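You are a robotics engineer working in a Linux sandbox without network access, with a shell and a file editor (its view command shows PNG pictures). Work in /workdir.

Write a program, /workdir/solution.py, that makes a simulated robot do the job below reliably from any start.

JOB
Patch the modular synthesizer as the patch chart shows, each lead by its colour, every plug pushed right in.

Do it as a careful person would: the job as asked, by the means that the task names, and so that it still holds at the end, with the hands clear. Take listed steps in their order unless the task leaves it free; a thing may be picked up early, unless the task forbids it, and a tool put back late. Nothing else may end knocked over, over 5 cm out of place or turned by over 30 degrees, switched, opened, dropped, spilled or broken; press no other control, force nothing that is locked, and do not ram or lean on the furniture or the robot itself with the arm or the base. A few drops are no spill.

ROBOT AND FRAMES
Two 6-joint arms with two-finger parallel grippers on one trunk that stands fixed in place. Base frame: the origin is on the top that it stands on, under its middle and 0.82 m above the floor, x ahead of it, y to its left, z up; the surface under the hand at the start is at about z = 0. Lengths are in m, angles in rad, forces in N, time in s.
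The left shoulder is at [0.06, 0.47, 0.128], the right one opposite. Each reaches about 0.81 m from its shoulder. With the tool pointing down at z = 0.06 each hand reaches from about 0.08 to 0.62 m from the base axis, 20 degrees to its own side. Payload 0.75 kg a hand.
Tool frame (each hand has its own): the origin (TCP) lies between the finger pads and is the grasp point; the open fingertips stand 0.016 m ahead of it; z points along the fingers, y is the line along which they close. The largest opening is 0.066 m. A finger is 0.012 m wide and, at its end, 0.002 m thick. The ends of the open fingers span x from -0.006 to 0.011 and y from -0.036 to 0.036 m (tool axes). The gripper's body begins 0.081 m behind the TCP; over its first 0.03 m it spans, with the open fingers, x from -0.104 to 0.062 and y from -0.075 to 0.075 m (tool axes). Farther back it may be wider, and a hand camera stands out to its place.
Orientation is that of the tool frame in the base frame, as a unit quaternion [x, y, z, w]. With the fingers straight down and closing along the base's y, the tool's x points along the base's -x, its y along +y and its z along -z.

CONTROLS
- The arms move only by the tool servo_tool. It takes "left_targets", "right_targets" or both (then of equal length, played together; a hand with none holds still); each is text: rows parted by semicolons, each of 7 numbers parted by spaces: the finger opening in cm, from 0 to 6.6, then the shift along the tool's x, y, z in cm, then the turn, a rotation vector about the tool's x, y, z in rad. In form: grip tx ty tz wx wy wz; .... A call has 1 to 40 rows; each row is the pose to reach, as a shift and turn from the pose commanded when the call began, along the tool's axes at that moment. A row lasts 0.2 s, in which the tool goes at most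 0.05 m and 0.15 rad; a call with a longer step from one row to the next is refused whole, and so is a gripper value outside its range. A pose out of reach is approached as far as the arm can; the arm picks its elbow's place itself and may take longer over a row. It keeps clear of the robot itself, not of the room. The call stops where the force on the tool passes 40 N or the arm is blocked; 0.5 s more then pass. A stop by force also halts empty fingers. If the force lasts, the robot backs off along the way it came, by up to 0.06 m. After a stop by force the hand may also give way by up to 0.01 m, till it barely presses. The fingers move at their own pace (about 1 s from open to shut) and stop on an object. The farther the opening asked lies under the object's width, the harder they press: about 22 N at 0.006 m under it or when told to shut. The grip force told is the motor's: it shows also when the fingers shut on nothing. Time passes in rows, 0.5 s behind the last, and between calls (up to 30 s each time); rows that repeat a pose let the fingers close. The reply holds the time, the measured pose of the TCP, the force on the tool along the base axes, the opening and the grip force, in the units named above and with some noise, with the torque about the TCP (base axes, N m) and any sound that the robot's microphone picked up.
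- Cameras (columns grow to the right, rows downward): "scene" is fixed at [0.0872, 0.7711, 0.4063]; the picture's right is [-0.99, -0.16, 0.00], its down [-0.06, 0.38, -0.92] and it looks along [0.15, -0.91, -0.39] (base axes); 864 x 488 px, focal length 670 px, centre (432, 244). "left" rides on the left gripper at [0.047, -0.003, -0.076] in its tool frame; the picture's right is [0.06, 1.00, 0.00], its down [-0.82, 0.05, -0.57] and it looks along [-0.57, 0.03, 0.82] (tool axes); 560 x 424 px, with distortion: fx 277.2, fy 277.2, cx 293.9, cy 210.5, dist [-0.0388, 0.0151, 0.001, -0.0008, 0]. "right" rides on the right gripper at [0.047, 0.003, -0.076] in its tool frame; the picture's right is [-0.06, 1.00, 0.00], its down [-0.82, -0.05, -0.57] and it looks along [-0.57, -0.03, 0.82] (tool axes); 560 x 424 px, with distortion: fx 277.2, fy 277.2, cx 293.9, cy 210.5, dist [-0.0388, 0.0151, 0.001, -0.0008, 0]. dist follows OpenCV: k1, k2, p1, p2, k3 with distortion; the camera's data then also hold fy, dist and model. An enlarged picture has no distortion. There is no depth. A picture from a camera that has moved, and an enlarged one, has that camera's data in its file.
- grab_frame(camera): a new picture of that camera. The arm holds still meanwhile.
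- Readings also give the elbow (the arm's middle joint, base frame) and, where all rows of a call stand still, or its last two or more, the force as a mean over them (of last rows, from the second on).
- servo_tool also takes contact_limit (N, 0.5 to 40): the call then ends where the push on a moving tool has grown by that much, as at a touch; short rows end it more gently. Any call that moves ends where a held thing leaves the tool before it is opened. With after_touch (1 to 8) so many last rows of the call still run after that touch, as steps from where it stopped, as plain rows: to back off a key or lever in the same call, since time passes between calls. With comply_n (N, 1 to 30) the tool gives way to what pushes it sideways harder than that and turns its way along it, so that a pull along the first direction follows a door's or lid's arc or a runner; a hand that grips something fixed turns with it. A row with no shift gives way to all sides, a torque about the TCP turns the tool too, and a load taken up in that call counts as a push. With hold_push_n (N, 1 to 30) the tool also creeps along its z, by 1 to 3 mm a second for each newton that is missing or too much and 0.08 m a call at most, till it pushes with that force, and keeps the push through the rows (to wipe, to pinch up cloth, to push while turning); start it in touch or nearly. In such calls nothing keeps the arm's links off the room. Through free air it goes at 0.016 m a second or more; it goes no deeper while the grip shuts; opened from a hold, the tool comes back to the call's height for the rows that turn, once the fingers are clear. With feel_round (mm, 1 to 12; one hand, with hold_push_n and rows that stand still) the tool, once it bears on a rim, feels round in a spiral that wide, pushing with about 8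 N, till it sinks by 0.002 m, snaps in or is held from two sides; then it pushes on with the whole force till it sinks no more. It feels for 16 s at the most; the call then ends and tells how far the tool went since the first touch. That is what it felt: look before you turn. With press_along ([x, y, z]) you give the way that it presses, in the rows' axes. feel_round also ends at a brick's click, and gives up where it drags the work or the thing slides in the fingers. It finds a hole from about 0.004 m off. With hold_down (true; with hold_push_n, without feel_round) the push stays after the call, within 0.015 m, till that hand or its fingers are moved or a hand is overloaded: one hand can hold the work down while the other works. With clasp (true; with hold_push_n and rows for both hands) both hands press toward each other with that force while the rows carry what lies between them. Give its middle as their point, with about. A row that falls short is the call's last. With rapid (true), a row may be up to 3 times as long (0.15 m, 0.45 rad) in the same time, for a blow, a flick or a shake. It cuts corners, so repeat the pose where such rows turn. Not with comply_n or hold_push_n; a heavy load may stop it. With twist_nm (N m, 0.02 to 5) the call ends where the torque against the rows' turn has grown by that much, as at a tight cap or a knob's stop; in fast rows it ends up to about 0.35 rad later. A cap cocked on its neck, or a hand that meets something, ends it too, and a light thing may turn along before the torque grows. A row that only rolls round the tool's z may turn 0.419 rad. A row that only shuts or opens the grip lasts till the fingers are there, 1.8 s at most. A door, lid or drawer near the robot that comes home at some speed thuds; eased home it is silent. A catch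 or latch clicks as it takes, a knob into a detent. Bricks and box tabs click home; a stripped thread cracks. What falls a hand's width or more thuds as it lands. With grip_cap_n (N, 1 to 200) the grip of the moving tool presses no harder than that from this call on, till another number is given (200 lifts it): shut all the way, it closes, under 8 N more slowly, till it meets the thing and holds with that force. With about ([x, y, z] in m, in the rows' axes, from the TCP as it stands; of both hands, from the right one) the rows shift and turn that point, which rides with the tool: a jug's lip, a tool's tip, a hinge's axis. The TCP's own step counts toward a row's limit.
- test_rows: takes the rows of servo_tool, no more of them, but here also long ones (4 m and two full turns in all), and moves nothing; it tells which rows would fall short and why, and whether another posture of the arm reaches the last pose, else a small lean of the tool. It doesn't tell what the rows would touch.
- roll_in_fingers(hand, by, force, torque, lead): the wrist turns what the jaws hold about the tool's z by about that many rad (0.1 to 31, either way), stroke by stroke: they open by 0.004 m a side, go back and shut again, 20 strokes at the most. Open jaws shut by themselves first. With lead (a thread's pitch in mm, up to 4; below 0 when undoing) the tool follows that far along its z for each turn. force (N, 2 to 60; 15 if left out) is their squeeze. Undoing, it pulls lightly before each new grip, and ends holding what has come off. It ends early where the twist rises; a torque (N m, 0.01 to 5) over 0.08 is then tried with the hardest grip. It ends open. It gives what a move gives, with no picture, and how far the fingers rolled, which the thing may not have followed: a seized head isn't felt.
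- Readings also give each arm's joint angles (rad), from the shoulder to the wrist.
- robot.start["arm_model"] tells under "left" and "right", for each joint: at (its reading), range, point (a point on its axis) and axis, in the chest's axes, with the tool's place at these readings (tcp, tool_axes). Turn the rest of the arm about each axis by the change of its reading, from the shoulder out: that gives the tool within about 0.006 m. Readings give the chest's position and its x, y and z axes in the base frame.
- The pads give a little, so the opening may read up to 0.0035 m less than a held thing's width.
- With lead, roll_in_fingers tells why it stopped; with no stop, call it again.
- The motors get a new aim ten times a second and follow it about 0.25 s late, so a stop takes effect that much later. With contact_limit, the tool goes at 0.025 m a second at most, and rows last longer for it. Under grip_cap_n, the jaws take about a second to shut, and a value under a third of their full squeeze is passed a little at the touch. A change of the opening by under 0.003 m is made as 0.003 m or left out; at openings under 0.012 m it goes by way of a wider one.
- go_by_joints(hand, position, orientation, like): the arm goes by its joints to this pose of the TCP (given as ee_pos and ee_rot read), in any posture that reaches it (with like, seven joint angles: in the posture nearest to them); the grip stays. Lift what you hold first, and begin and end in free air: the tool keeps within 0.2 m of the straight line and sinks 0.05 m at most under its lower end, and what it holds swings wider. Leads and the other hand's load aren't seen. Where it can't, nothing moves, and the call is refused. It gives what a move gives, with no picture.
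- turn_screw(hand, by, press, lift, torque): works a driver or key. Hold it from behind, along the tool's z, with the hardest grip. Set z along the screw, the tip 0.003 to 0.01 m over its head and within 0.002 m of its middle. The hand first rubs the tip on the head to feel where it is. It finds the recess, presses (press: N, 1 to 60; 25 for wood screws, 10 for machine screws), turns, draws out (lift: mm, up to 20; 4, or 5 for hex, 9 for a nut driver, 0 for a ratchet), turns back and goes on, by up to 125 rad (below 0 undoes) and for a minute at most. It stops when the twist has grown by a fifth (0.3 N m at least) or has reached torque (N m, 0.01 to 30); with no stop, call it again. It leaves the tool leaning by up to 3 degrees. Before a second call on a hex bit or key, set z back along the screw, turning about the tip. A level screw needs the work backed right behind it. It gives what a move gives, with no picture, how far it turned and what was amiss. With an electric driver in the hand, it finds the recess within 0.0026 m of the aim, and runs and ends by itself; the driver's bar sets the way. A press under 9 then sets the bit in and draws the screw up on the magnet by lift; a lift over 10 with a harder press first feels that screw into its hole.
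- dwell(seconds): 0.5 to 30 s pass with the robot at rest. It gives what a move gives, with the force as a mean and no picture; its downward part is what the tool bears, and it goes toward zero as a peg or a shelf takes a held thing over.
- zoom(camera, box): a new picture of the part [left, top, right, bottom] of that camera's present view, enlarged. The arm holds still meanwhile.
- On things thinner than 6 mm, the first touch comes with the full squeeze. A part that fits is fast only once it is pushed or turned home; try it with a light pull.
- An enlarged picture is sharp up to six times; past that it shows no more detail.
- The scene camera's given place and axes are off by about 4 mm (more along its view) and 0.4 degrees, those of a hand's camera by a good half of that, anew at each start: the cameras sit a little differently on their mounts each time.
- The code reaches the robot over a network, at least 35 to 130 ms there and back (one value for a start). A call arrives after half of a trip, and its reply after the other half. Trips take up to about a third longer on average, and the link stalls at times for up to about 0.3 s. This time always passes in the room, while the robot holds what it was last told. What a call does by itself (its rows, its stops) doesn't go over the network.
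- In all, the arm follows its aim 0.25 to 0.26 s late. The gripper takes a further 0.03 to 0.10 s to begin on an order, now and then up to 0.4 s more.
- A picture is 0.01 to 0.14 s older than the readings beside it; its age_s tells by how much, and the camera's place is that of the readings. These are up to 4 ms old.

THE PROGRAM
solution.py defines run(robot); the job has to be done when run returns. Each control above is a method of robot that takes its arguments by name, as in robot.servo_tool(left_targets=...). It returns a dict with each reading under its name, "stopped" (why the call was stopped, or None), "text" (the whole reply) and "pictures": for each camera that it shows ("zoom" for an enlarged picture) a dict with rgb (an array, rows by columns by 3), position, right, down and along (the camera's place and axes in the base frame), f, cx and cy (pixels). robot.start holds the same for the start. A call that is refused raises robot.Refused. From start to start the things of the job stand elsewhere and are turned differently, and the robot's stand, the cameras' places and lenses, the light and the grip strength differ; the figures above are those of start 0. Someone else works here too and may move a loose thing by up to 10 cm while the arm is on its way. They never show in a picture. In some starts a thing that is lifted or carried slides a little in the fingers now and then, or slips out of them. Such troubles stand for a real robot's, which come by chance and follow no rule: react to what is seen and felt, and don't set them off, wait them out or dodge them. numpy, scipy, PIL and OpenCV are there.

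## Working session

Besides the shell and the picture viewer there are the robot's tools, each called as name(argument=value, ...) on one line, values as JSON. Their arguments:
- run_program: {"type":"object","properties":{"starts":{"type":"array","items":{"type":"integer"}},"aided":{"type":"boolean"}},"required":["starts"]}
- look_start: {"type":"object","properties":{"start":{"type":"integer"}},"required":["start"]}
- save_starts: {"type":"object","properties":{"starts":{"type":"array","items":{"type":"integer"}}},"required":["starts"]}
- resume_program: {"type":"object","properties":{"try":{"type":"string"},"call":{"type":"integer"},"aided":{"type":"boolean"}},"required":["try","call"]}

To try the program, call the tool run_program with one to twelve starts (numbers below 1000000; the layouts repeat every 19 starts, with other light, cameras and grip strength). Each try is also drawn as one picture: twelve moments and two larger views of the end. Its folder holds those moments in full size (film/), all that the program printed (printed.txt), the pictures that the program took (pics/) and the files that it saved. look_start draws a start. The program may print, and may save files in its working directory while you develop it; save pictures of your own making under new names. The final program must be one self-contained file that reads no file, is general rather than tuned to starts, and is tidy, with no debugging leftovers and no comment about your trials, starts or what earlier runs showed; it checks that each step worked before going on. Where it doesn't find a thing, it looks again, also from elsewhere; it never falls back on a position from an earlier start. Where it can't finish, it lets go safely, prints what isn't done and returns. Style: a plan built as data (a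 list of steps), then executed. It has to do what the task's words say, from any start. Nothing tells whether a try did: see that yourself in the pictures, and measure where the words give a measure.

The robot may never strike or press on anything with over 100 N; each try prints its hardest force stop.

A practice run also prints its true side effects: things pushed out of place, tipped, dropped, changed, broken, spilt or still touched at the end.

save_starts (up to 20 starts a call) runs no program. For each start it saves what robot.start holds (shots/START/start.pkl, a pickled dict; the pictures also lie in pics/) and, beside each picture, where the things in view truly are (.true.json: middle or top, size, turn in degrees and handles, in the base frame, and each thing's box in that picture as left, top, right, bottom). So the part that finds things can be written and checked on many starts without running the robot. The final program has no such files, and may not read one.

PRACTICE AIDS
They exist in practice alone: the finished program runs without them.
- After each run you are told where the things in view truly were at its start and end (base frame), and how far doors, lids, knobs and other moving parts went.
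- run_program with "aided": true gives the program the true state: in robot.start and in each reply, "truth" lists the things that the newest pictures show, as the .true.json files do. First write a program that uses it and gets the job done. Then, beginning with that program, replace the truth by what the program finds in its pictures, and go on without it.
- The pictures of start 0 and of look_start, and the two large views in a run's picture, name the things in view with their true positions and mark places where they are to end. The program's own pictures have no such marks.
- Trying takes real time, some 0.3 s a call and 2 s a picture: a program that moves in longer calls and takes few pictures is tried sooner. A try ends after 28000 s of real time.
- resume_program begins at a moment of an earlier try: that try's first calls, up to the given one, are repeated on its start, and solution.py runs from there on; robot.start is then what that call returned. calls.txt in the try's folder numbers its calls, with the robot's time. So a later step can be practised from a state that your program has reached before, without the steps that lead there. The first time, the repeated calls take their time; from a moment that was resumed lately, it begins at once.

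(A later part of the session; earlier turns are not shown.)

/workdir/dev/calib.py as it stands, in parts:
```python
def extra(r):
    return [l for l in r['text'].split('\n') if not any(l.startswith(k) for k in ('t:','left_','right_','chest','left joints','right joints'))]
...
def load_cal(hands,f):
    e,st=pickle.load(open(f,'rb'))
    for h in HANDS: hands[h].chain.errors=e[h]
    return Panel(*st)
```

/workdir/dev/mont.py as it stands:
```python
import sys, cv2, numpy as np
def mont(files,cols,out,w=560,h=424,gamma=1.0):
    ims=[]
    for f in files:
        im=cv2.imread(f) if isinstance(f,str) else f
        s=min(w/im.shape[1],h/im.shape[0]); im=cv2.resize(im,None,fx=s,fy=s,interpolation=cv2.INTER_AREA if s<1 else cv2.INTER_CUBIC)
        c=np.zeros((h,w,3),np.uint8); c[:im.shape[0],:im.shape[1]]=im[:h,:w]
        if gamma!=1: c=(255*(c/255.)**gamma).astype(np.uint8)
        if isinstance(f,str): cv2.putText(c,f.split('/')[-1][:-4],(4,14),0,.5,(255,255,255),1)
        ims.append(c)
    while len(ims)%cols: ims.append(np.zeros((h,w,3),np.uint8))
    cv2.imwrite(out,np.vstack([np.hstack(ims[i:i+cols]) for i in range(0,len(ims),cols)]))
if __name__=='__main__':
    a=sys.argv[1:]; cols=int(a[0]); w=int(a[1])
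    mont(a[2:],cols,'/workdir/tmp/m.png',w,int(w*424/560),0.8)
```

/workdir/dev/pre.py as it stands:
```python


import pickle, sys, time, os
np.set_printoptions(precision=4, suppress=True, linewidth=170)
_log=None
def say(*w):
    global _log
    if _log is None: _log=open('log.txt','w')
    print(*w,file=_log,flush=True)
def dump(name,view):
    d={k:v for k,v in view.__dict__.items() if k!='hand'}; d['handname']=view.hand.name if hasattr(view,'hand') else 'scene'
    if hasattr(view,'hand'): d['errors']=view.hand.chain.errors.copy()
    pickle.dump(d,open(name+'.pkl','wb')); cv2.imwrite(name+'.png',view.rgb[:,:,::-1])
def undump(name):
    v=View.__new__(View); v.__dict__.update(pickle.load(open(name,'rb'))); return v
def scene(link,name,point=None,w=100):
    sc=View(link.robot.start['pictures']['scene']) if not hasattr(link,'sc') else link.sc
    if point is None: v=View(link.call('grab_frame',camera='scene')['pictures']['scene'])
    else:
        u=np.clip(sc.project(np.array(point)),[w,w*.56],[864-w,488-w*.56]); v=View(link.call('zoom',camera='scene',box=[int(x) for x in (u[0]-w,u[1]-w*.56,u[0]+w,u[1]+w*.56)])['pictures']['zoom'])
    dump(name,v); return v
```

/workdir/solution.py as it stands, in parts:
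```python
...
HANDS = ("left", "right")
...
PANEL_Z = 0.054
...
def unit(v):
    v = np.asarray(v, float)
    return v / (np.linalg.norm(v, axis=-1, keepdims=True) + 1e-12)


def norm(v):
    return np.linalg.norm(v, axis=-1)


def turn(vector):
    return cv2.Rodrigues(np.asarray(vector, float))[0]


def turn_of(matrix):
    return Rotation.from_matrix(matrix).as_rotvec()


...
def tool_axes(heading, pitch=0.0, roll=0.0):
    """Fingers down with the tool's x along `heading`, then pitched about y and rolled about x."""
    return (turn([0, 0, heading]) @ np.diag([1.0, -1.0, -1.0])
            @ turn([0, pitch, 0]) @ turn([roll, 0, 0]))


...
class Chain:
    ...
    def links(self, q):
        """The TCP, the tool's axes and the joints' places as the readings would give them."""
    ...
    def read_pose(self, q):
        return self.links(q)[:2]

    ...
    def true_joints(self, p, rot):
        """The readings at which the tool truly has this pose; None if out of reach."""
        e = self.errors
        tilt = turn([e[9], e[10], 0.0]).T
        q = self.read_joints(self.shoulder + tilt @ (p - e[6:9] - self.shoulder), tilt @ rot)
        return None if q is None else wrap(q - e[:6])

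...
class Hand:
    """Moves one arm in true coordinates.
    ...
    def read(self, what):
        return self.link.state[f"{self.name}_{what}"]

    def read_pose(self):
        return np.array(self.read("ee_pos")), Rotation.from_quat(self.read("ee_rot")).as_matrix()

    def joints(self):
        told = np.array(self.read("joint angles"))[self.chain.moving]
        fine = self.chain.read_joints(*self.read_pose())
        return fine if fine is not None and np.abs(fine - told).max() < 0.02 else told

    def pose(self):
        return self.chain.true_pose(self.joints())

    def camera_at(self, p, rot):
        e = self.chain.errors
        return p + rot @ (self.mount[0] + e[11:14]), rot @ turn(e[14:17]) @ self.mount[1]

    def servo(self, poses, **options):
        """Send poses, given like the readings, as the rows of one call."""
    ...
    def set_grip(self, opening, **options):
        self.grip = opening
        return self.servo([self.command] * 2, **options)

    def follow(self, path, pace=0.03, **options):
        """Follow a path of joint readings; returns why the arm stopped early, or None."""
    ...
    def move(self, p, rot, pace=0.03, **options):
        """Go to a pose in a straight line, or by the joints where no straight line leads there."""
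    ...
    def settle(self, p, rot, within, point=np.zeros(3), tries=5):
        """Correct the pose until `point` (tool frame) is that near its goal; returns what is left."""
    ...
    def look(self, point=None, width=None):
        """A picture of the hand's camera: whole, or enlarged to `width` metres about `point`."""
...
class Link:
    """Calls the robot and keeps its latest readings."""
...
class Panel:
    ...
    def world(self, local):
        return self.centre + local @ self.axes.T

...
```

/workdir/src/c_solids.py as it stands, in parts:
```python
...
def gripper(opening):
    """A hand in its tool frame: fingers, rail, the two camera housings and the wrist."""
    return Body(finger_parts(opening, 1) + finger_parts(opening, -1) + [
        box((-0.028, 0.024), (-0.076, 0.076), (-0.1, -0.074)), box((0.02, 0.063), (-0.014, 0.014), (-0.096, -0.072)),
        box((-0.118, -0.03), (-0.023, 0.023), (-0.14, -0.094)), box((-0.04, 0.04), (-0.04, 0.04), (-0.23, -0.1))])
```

View /workdir/tmp/m.png

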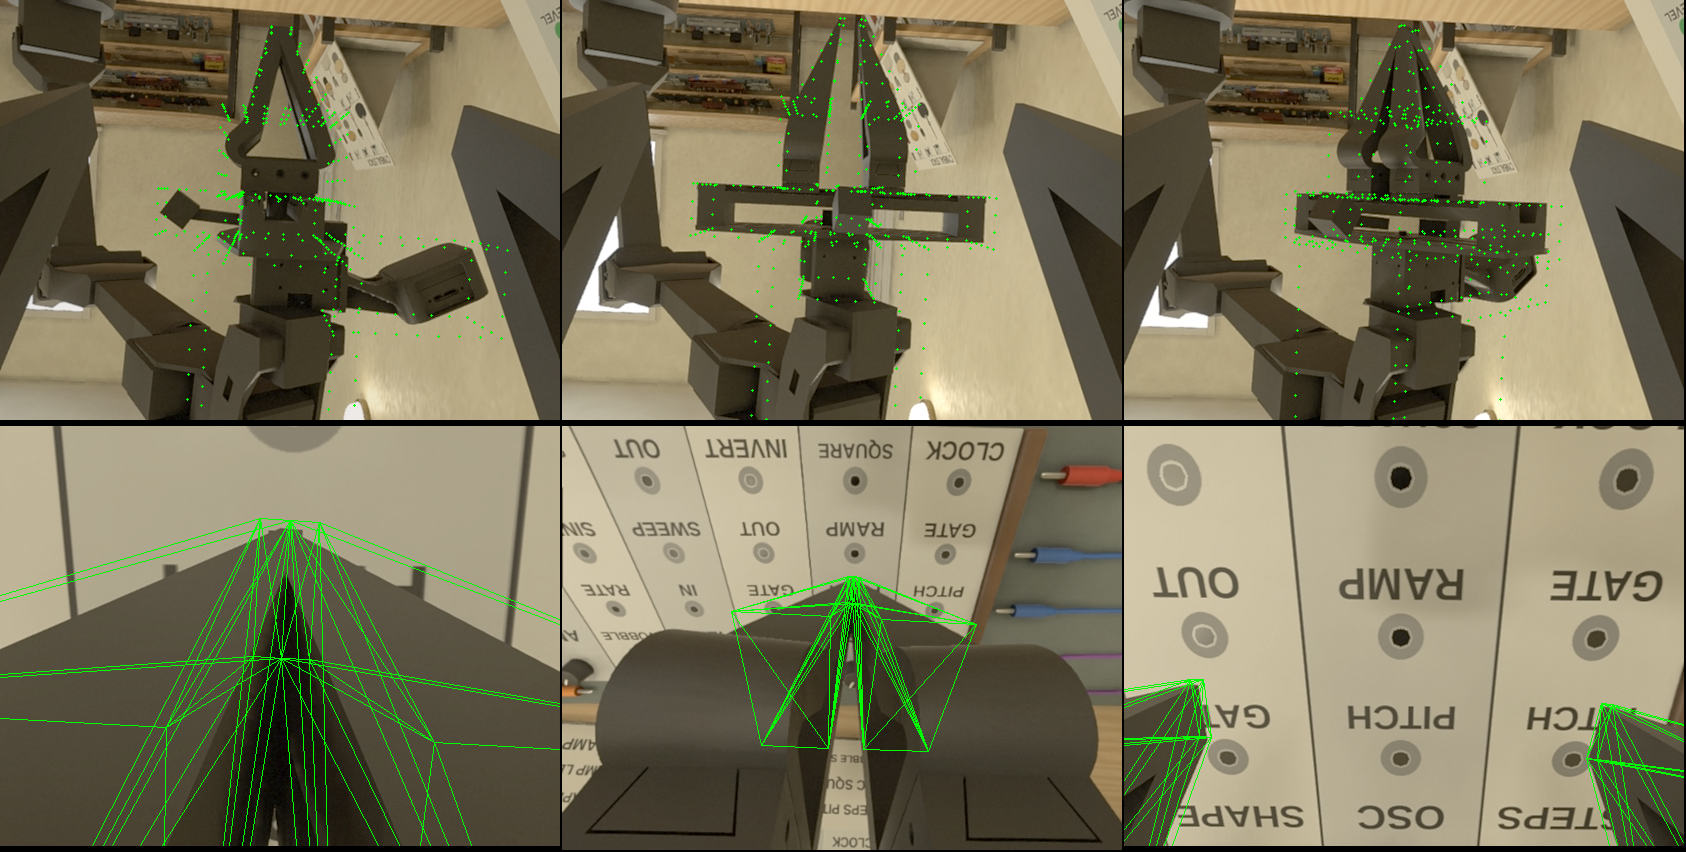

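```bash
cd /workdir; cat > dev/mech.py <<'E'
PAD=np.array([.0033,0,.0115])
def frame_of(axis):
    y=unit(np.cross(axis,[1,0,0]) if abs(axis[1])>.9 else np.array([0,1.,0])-axis[1]*axis)
    return np.c_[np.cross(y,axis),y,axis]
def hold_at(beta,behind):
    a=np.array([np.sin(beta),0,np.cos(beta)]); return PAD+a*behind,a
def grasp_pose(plug,hold,roll):
    rot=frame_of(plug[1])@turn([0,0,roll])@frame_of(hold[1]).T
    return plug[0]-rot@hold[0],rot
def truth(link,col):
    return [(t['centre'],t.get('yaw'),t.get('tilt')) for t in link.state.get('truth',[]) if t['name']==col+' plug']
def plan_regrasp(X,Y,hold,S,toward,beta=.44):
    rng=np.random.default_rng(1); best=None
    up=hold_at(beta,.0115); pin=hold_at(-np.pi/2,-.0085)
    for _ in range(6000):
        plug=(S,unit(rng.normal(size=3))); r0,r1=rng.uniform(-np.pi,np.pi,2)
        P=[grasp_pose(plug,hold,r0),grasp_pose(plug,up,r0),grasp_pose(plug,pin,r1)]
        if max(p[1][2,2] for p in P)>0: continue
        qs=[h.chain.true_joints(*p) for h,p in zip((X,X,Y),P)]
        room=min(h.chain.room(q) for h,q in zip((X,X,Y),qs))
        if room<.15 or np.abs(qs[0]-qs[1]).max()>1.5: continue
        gap=min(gripper(.024).gap(p,gripper(.024),P[2]) for p in P[:2])
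        if gap<.004: continue
        wr=min(norm(h.chain.links(q)[2][4][:2]) for h,q in zip((X,X,Y),qs))
        if wr<.2: continue
        cost=sum(p[1][2,2] for p in P)+.5*plug[1]@toward+.1*np.abs(qs[0]-X.joints()).sum()
        if best is None or cost<best[0]: best=(cost,plug,P,qs,gap,up,pin)
    return best
def shoot(link,name,hands,point,w=.07):
    for h in hands:
        v=h.look(point,w); v.guess=point; dump(f'{name}_{h.name}',v)
E
cat > dev/e8.py <<'E'
def run(robot):
    link=Link(robot); hands={h:Hand(link,h) for h in HANDS}
    L,R=hands['left'],hands['right']
    panel=load_cal(hands,'/workdir/runs/010_start0/cal.pkl'); yaw=panel.stand[2]
    R.move(np.array([.3,-.25,.25]),tool_axes(np.pi))
    plug=(panel.world(np.array([-.0063,.2045-.011,.013-PANEL_Z])),-panel.axes[:,1])
    hold=hold_at(np.pi/2,.0125); rot=tool_axes(yaw-np.pi/2); p=plug[0]-rot@hold[0]
    L.grip=.03; L.move(p+[0,0,.1],rot); L.move(p+[0,0,.02],rot); L.move(p+[0,0,.006],rot); say(L.settle(p+[0,0,.006],rot,.0006))
    L.move(p,rot,pace=.003); say('down',L.pose()[0]-p,L.read('contact_force')); say(L.settle(p,rot,.0006))
    shoot(link,'a',[L],plug[0])
    L.set_grip(0.0); say('w',L.read('width'),L.read('grasp_force'),link.state['t'])
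    L.move(p+[0,0,.1],rot); p1,r1=L.pose(); shoot(link,'b',[L],p1+r1@hold[0]); say(truth(link,'blue'))
    S=np.array([.28,.08,.19]); t=time.time()
    cost,plug,P,qs,gap,up,pin=plan_regrasp(L,R,hold,S,np.array([0,1.,0])); say('plan',time.time()-t,cost,plug,gap,[p[1][:,2] for p in P],qs)
    say(L.move(*P[0]),L.settle(*P[0],.001))
    R.grip=.024; back=(P[2][0]-.04*P[2][1][:,2],P[2][1])
    say(R.move(back[0]-.04*back[1][:,2],back[1]),R.move(*back)); shoot(link,'c',[L,R],plug[0]); scene(link,'c_scene',S,120)
    say(R.move(*P[2],pace=.01),R.settle(*P[2],.0007,PAD)); shoot(link,'d',[L,R],plug[0])
    R.set_grip(0.0); say('w',R.read('width'),R.read('grasp_force'),L.read('width')); shoot(link,'e',[L,R],plug[0])
    L.set_grip(.024); shoot(link,'f',[L,R],plug[0])
    sw=turn_of(P[0][1].T@P[1][1]); path=[]
    for s in np.linspace(0,1,14)[1:]:
        r=P[0][1]@turn(sw*s); c=(1-s)*(P[0][0]+P[0][1]@PAD)+s*(P[1][0]+P[1][1]@PAD); path.append(L.chain.true_joints(c-r@PAD,r))
    say(L.follow(path),L.settle(*P[1],.0007,PAD)); shoot(link,'g',[L,R],plug[0]); scene(link,'g_scene',S,120)
    L.set_grip(0.0); say('w',L.read('width')); shoot(link,'h',[L,R],plug[0])
    R.set_grip(.024); R.move(*back); shoot(link,'i',[L,R],plug[0]); say(truth(link,'blue'))
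    R.move(np.array([.3,-.2,.25]),tool_axes(np.pi))
    jack=panel.jack((1,2)); rot=tool_axes(np.pi/2,-.44); p=jack+[0,0,.0135+.02]-rot@up[0]
    L.move(p+[0,0,.06],rot); L.move(p,rot); L.settle(p,rot,.0006,up[0])
    B=tool_axes(np.pi,0,0); B=turn([.7,0,0])@tool_axes(np.pi,.5); cam,ax=R.camera_at(np.zeros(3),B); R.grip=.066
    R.move(jack+[0,0,.02]-ax@unit([0,-.3,1])*.2-cam,B)
    shoot(link,'j',[L,R],jack+[0,0,.025]); dump('j_rawL',L.look()); dump('j_rawR',R.look()); scene(link,'j_scene',jack+[0,.05,.04],140); say(truth(link,'blue'))
E
cat src/*.py dev/pre.py dev/calib.py dev/mech.py dev/e8.py > solution.py
```

```text
(no output)
```

run_program(starts=[0], aided=true)

```text
start 0: the program ran to its end; ended at 72 s after 57 calls; force stops 0; side effects: sy blue a is still touched; picture: runs/011_start0/film.png
truly, at the start (base frame, m): red patch lead middle [0.176, 0.257, 0.01]; red plug middle [0.161, 0.162, 0.013], turned 98.0 degrees; red plug middle [0.205, 0.165, 0.013], turned 59.0 degrees; yellow patch lead middle [0.219, -0.338, 0.01]; yellow plug middle [0.19, -0.246, 0.013], turned 110.0 degrees; blue patch lead middle [0.268, 0.264, 0.01]; blue plug middle [0.253, 0.168, 0.013], turned 153.0 degrees; blue plug middle [0.297, 0.172, 0.013], turned 52.0 degrees; green patch lead middle [0.311, -0.332, 0.01]; green plug middle [0.282, -0.24, 0.013], turned 100.0 degrees; green plug middle [0.326, -0.236, 0.013], turned 106.0 degrees; purple patch lead middle [0.36, 0.27, 0.01]; purple plug middle [0.345, 0.175, 0.013], turned 101.0 degrees; purple plug middle [0.388, 0.178, 0.013], turned 143.0 degrees; orange patch lead middle [0.402, -0.325, 0.01]; orange plug middle [0.374, -0.233, 0.013], turned 110.0 degrees
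truly, at the end (base frame, m): red patch lead middle [0.176, 0.257, 0.01]; red plug middle [0.161, 0.162, 0.013], turned 97.0 degrees; red plug middle [0.205, 0.165, 0.013], turned 58.0 degrees; yellow patch lead middle [0.219, -0.338, 0.01]; yellow plug middle [0.19, -0.246, 0.013], turned 112.0 degrees; blue patch lead middle [0.303, 0.071, 0.119]; blue plug middle [0.215, 0.034, 0.1], turned 80.0 degrees; blue plug middle [0.317, 0.137, 0.022], turned -43.0 degrees; green patch lead middle [0.311, -0.332, 0.01]; purple patch lead middle [0.36, 0.27, 0.01]; purple plug middle [0.345, 0.175, 0.013], turned 102.0 degrees; purple plug middle [0.388, 0.178, 0.013], turned 143.0 degrees; orange patch lead middle [0.402, -0.325, 0.01]; orange plug middle [0.418, -0.23, 0.013], turned 133.0 degrees; modular synthesizer middle [0.274, -0.035, 0.037], turned -86.0 degrees; synthesizer board middle [0.289, -0.034, 0.004], turned -86.0 degrees
```

```bash
cd /workdir/runs; cd $(ls -d 0* | tail -1); cat log.txt; python3 /workdir/dev/mont.py 5 380 a_left.png b_left.png c_left.png c_right.png c_scene.png d_left.png d_right.png e_right.png f_right.png g_scene.png g_left.png g_right.png h_left.png i_left.png i_right.png j_left.png j_right.png j_rawL.png j_rawR.png j_scene.png
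```

```text
[-0.0001 -0.0001 -0.0003]
down [ 0.0003 -0.0001  0.0011] [0.2, 0.0, 2.8]
[-0.      0.0001  0.0006]
w 0.0086 21.6 16.5
[([0.253, 0.168, 0.112], 178.0, 90), ([0.3, 0.172, 0.013], 11.0, 90)]
plan 1.948592185974121 -0.6671349528150241 (array([0.28, 0.08, 0.19]), array([-0.9437, -0.1072, -0.3129])) 0.004431679303341162 [array([ 0.2753, -0.7788, -0.5637]), array([-0.7366, -0.4287, -0.5231]), array([-0.1083,  0.994 , -0.0137])] [array([ 0.8463, -0.1856,  2.158 ,  1.0125,  0.4049,  0.1272]), array([0.6072, 0.4862, 1.2801, 1.0326, 1.8384, 0.1078]), array([0.9736, 0.4169, 1.8401, 2.2257, 0.9086, 1.8646])]
None [-0.      0.0002 -0.0007]
None None
None [-0.0003 -0.      0.0006]
w 0.0022 21.9 0.0086
None [ 0.0005  0.0003 -0.0005]
w 0.0086
[([0.286, 0.085, 0.195], 109.0, 72), ([0.313, 0.135, 0.022], -118.0, 57)]
[([0.215, 0.034, 0.1], 80.0, 0), ([0.317, 0.137, 0.022], -43.0, 55)]
```

View /workdir/tmp/m.png

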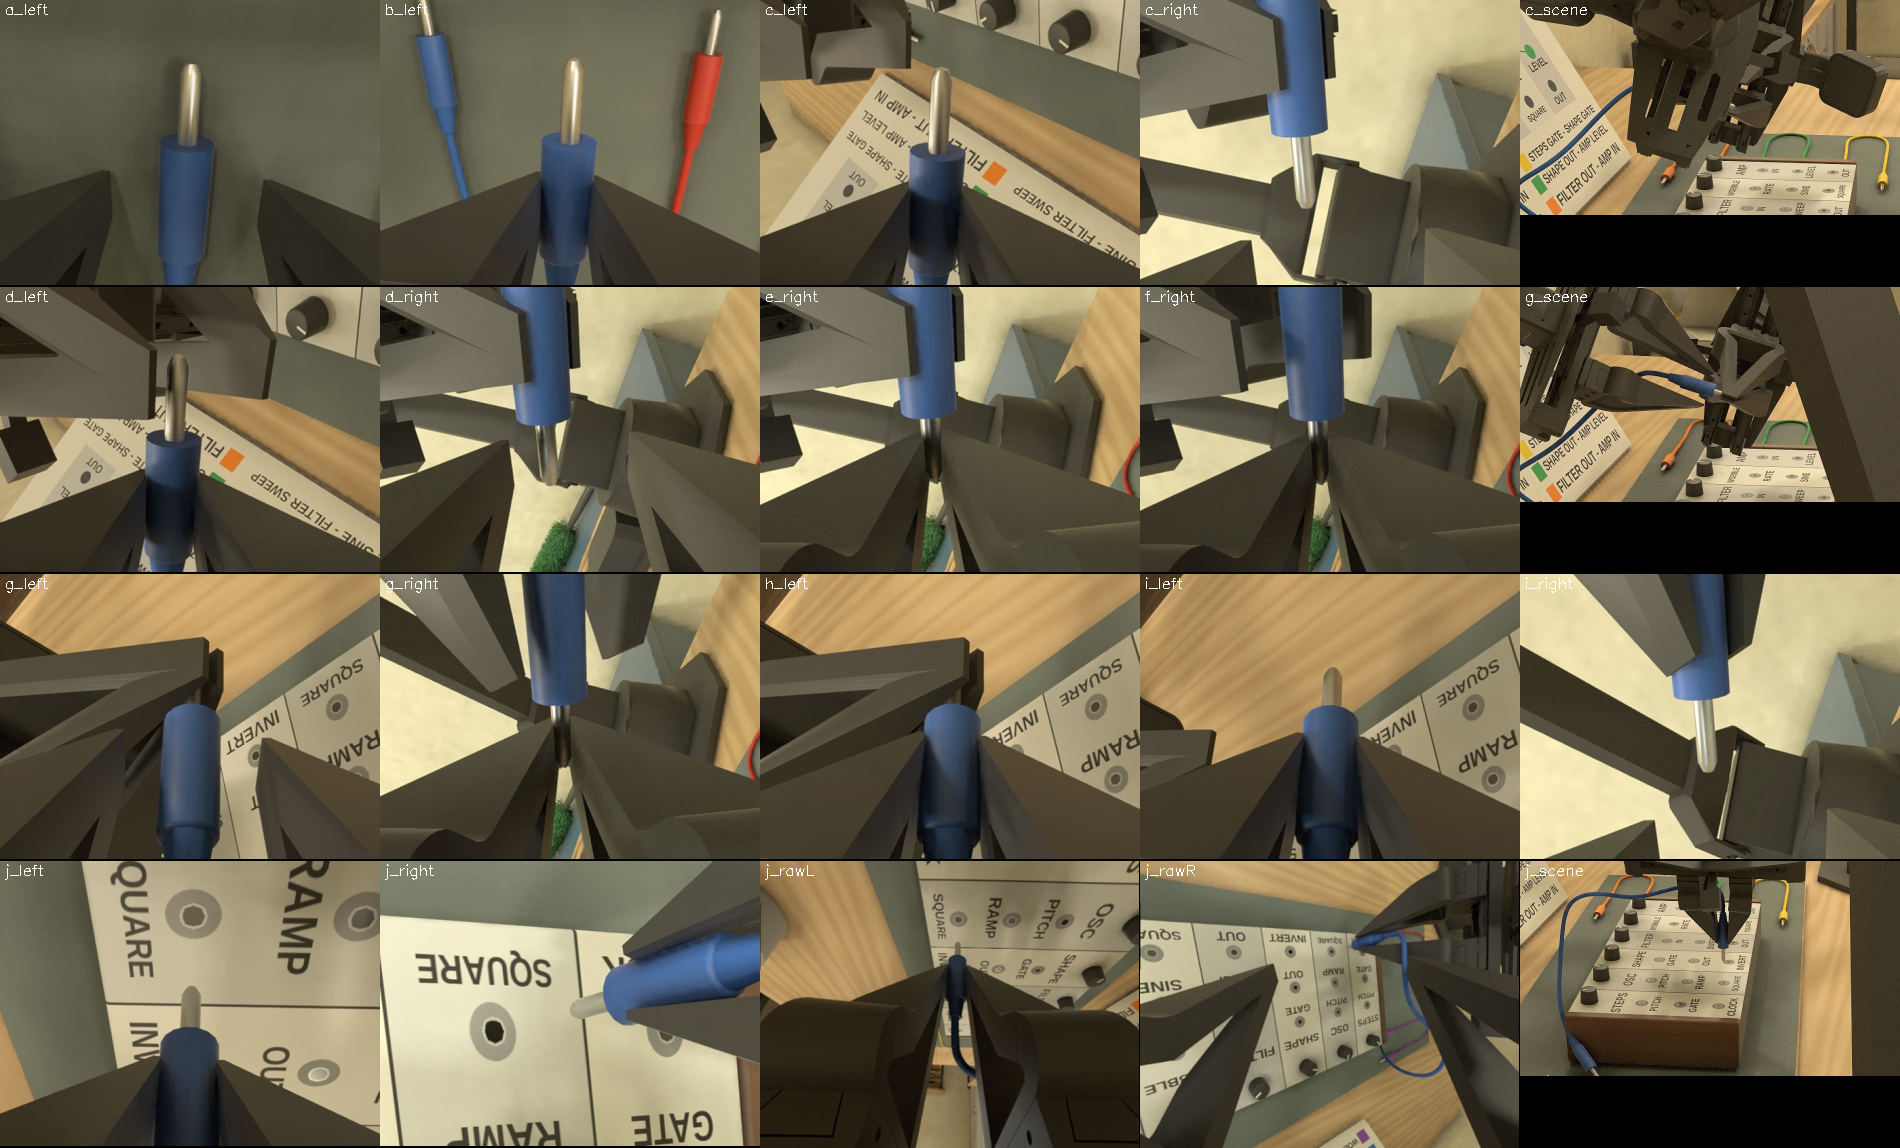

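```bash
cd /workdir; python3 - <<'E'
s=open('dev/e8.py').read()
import re
s=re.sub(r"; shoot\(link,'[b-i]',\[[LR,]*\],[^\n;]*\)","",s)
s=re.sub(r"; scene\(link,'[cg]_scene',S,120\)","",s)
s=s[:s.index("    shoot(link,'j'")]
s+='''    def st(tag):
        pp,rr=L.pose(); sh=pp+rr@up[0]-jack
        say(tag,'sh',np.round(sh*1000,1),'cmd-read',np.round(1000*(L.command[0]-L.read_pose()[0]),1),'F',link.state.get('left_mean force',L.read('contact_force')),'w',L.read('width'),'t',link.state['t'])
    def at(dx,dy,h): return jack+[dx,dy,h]-rot@up[0]
    L.move(at(0,0,.017),rot); L.settle(at(0,0,.017),rot,.0003,up[0]); st('hover'); shoot(link,'k',[L,R],jack+[0,0,.012],.05)
    p0,r0=L.command
    for i in range(1,19):
        r=L.servo([(p0-[0,0,.003*i],r0)]*3); st(f'step {i} {r["stopped"]} {extra(r)}')
        if i in (2,4,6,8,12,18) or r['stopped']: shoot(link,f'l{i}',[R],jack+[0,0,.012],.05)
        if r['stopped'] or L.read('contact_force')[2]>30: break
    shoot(link,'m',[L,R],jack+[0,0,.012],.05)
    p0,r0=L.command
    for i in range(1,22):
        r=L.servo([(p0+[0,0,.004*i],r0)]*3); st(f'up {i} {r["stopped"]} {extra(r)}')
        if L.pose()[0][2]>at(0,0,.02)[2]: break
    shoot(link,'n',[L,R],jack+[0,0,.012],.05)
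'''
open('dev/e9.py','w').write(s)
E
cat src/*.py dev/pre.py dev/calib.py dev/mech.py dev/e9.py > solution.py
```

```text
(no output)
```

run_program(starts=[0], aided=true)

```text
start 0: the program ran to its end; ended at 123 s after 89 calls; force stops 0; side effects: sy blue a is still touched; sy blue lead is still touched; picture: runs/012_start0/film.png
truly, at the start (base frame, m): red patch lead middle [0.176, 0.257, 0.01]; red plug middle [0.161, 0.162, 0.013], turned 98.0 degrees; red plug middle [0.205, 0.165, 0.013], turned 59.0 degrees; yellow patch lead middle [0.219, -0.338, 0.01]; yellow plug middle [0.19, -0.246, 0.013], turned 110.0 degrees; blue patch lead middle [0.268, 0.264, 0.01]; blue plug middle [0.253, 0.168, 0.013], turned 153.0 degrees; blue plug middle [0.297, 0.172, 0.013], turned 52.0 degrees; green patch lead middle [0.311, -0.332, 0.01]; green plug middle [0.282, -0.24, 0.013], turned 100.0 degrees; green plug middle [0.326, -0.236, 0.013], turned 106.0 degrees; purple patch lead middle [0.36, 0.27, 0.01]; purple plug middle [0.345, 0.175, 0.013], turned 101.0 degrees; purple plug middle [0.388, 0.178, 0.013], turned 143.0 degrees; orange patch lead middle [0.402, -0.325, 0.01]; orange plug middle [0.374, -0.233, 0.013], turned 110.0 degrees
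truly, at the end (base frame, m): red patch lead middle [0.176, 0.257, 0.01]; red plug middle [0.161, 0.162, 0.013], turned 63.0 degrees; red plug middle [0.205, 0.165, 0.013], turned 98.0 degrees; yellow plug middle [0.19, -0.246, 0.013], turned 33.0 degrees; blue patch lead middle [0.306, 0.058, 0.098]; blue plug middle [0.215, 0.041, 0.096], turned 92.0 degrees; blue plug middle [0.326, 0.148, 0.015], turned -130.0 degrees; green plug middle [0.326, -0.236, 0.013], turned 115.0 degrees; purple patch lead middle [0.36, 0.27, 0.01]; purple plug middle [0.345, 0.175, 0.013], turned 74.0 degrees; purple plug middle [0.388, 0.178, 0.013], turned 155.0 degrees; orange patch lead middle [0.402, -0.325, 0.01]; orange plug middle [0.374, -0.233, 0.013], turned 57.0 degrees; orange plug middle [0.418, -0.23, 0.013], turned 136.0 degrees; modular synthesizer middle [0.273, -0.031, 0.037], turned -87.0 degrees; synthesizer board middle [0.289, -0.034, 0.004], turned -86.0 degrees
```

```bash
cd /workdir/runs; cd $(ls -d 0* | tail -1); tail -n +11 log.txt; python3 /workdir/dev/mont.py 4 400 k_left.png k_right.png $(ls -tr l*_right.png) m_left.png m_right.png n_left.png n_right.png
```

```text
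None [ 0.0005 -0.0002 -0.0003]
w 0.0086
[([0.286, 0.085, 0.196], 109.0, 72), ([0.313, 0.135, 0.021], -119.0, 57)]
hover sh [-0.1  0.  17.1] cmd-read [-0.7  1.3 -6.8] F [1.1, -1.4, 2.0] w 0.0086 t 79.5
step 1 None [] sh [-0.  -0.3 14.2] cmd-read [-0.9  1.6 -7. ] F [0.64, -1.23, 2.56] w 0.0086 t 81.0
step 2 None [] sh [ 0.1 -0.2 11.3] cmd-read [-1.1  1.6 -7.1] F [0.77, -0.88, 2.59] w 0.0086 t 82.2
step 3 None [] sh [ 0.2 -0.8  9.2] cmd-read [-1.3  2.1 -8. ] F [0.91, -0.92, 3.67] w 0.0086 t 83.5
step 4 None [] sh [ 0.1 -1.5  8.4] cmd-read [ -1.3   2.7 -10.2] F [0.43, -1.95, 5.23] w 0.0086 t 84.7
step 5 None [] sh [ 0.1 -2.4  6.7] cmd-read [ -1.4   3.5 -11.5] F [0.24, -3.11, 5.38] w 0.0086 t 86.0
step 6 None [] sh [ 0.  -2.3  4.8] cmd-read [ -1.4   3.5 -12.6] F [-0.6, -0.58, 7.66] w 0.0086 t 87.3
step 7 None [] sh [-0.  -2.4  1.6] cmd-read [ -1.4   3.6 -12.4] F [-0.41, -0.11, 7.77] w 0.0086 t 88.6
step 8 None [] sh [ 0.  -2.4  0.7] cmd-read [ -1.5   3.6 -14.5] F [-1.2, 2.17, 10.55] w 0.0086 t 89.8
step 9 None [] sh [ 0.4 -3.3  0.1] cmd-read [ -1.9   4.4 -16.9] F [-1.49, 3.72, 12.69] w 0.0086 t 91.2
step 10 None [] sh [ 0.1 -3.7 -0.6] cmd-read [ -1.7   4.7 -19.2] F [-1.77, 5.6, 17.87] w 0.0086 t 92.4
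step 11 None [] sh [ 0.  -4.1 -0.8] cmd-read [ -1.7   5.  -22. ] F [-3.0, 8.49, 20.14] w 0.0086 t 93.6
step 12 None [] sh [ 0.  -4.8 -1.3] cmd-read [ -1.8   5.6 -24.5] F [-3.54, 10.14, 21.39] w 0.0086 t 94.8
step 13 None [] sh [ 0.3 -5.3 -1.8] cmd-read [ -2.1   5.9 -26.9] F [-4.35, 9.65, 21.82] w 0.0086 t 96.1
step 14 None [] sh [ 0.3 -6.7 -5.9] cmd-read [ -2.3   7.3 -25.9] F [-3.4, 5.36, 20.2] w 0.0086 t 97.3
step 15 None [] sh [ 0.5 -7.  -6.5] cmd-read [ -2.5   7.6 -28.2] F [-3.63, 9.49, 27.14] w 0.0086 t 98.6
step 16 None [] sh [ 0.4 -7.1 -6.5] cmd-read [ -2.5   7.7 -31.3] F [-4.72, 14.69, 33.28] w 0.0086 t 99.8
up 1 None [] sh [ 0.6 -7.1 -6.5] cmd-read [ -2.6   7.7 -27.2] F [-3.28, 7.54, 27.28] w 0.0086 t 101.3
up 2 None [] sh [ 0.5 -7.2 -6.5] cmd-read [ -2.6   7.7 -23.2] F [-4.3, 5.64, 18.94] w 0.0086 t 102.5
up 3 None [] sh [ 0.7 -7.  -6.5] cmd-read [ -2.7   7.6 -19.2] F [-2.63, -1.92, 10.89] w 0.0084 t 103.8
up 4 None [] sh [ 0.5 -6.5 -6.4] cmd-read [ -2.4   7.2 -15.3] F [-2.3, -2.32, 7.78] w 0.0084 t 105.1
up 5 None [] sh [ 0.5 -5.5 -6.6] cmd-read [ -2.3   6.5 -11.2] F [-1.0, -5.95, 1.55] w 0.0084 t 106.3
up 6 None [] sh [ 0.5 -4.9 -6.5] cmd-read [-2.3  6.  -7.3] F [1.13, -10.73, 0.03] w 0.0086 t 107.5
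up 7 None [] sh [ 0.2 -4.2 -6. ] cmd-read [-1.9  5.5 -3.9] F [0.85, -10.68, -0.78] w 0.0086 t 108.7
up 8 None [] sh [ 0.3 -3.3 -5.8] cmd-read [-1.9  4.7 -0.1] F [1.83, -11.59, -1.54] w 0.0086 t 109.9
up 9 None [] sh [ 0.2 -2.1 -5.5] cmd-read [-1.7  3.7  3.5] F [2.16, -11.92, -2.99] w 0.0086 t 111.1
up 10 None [] sh [-0.  -1.4 -4.7] cmd-read [-1.4  3.2  6.7] F [2.25, -10.89, -4.04] w 0.0086 t 112.4
up 11 None [] sh [-0.1 -0.1 -4.3] cmd-read [-1.2  2.1 10.2] F [3.1, -11.8, -5.3] w 0.0086 t 113.6
up 12 None [] sh [ 0.   1.2 -3.5] cmd-read [-1.2  1.  13.4] F [2.96, -11.12, -6.46] w 0.0086 t 114.8
up 13 None [] sh [-0.5  2.9 -2.6] cmd-read [-0.5 -0.4 16.4] F [2.5, -7.95, -5.96] w 0.0086 t 116.0
up 14 None [] sh [-0.9  3.3  6.1] cmd-read [-0.  -1.  11.7] F [0.6, -2.59, -1.43] w 0.0086 t 117.5
up 15 None [] sh [-1.2  4.   9.5] cmd-read [ 0.4 -1.6 12.3] F [-0.3, 0.3, -0.25] w 0.0086 t 118.7
up 16 None [] sh [-1.2  4.3 13.9] cmd-read [ 0.5 -2.  12. ] F [-0.03, 0.2, 0.06] w 0.0086 t 119.9
up 17 None [] sh [-0.6  3.3 17.4] cmd-read [-0.  -1.  12.5] F [0.11, 0.4, -0.49] w 0.0086 t 121.1
up 18 None [] sh [-0.7  4.  21.9] cmd-read [ 0.2 -1.8 12. ] F [-0.09, 0.51, 0.18] w 0.0086 t 122.3
```

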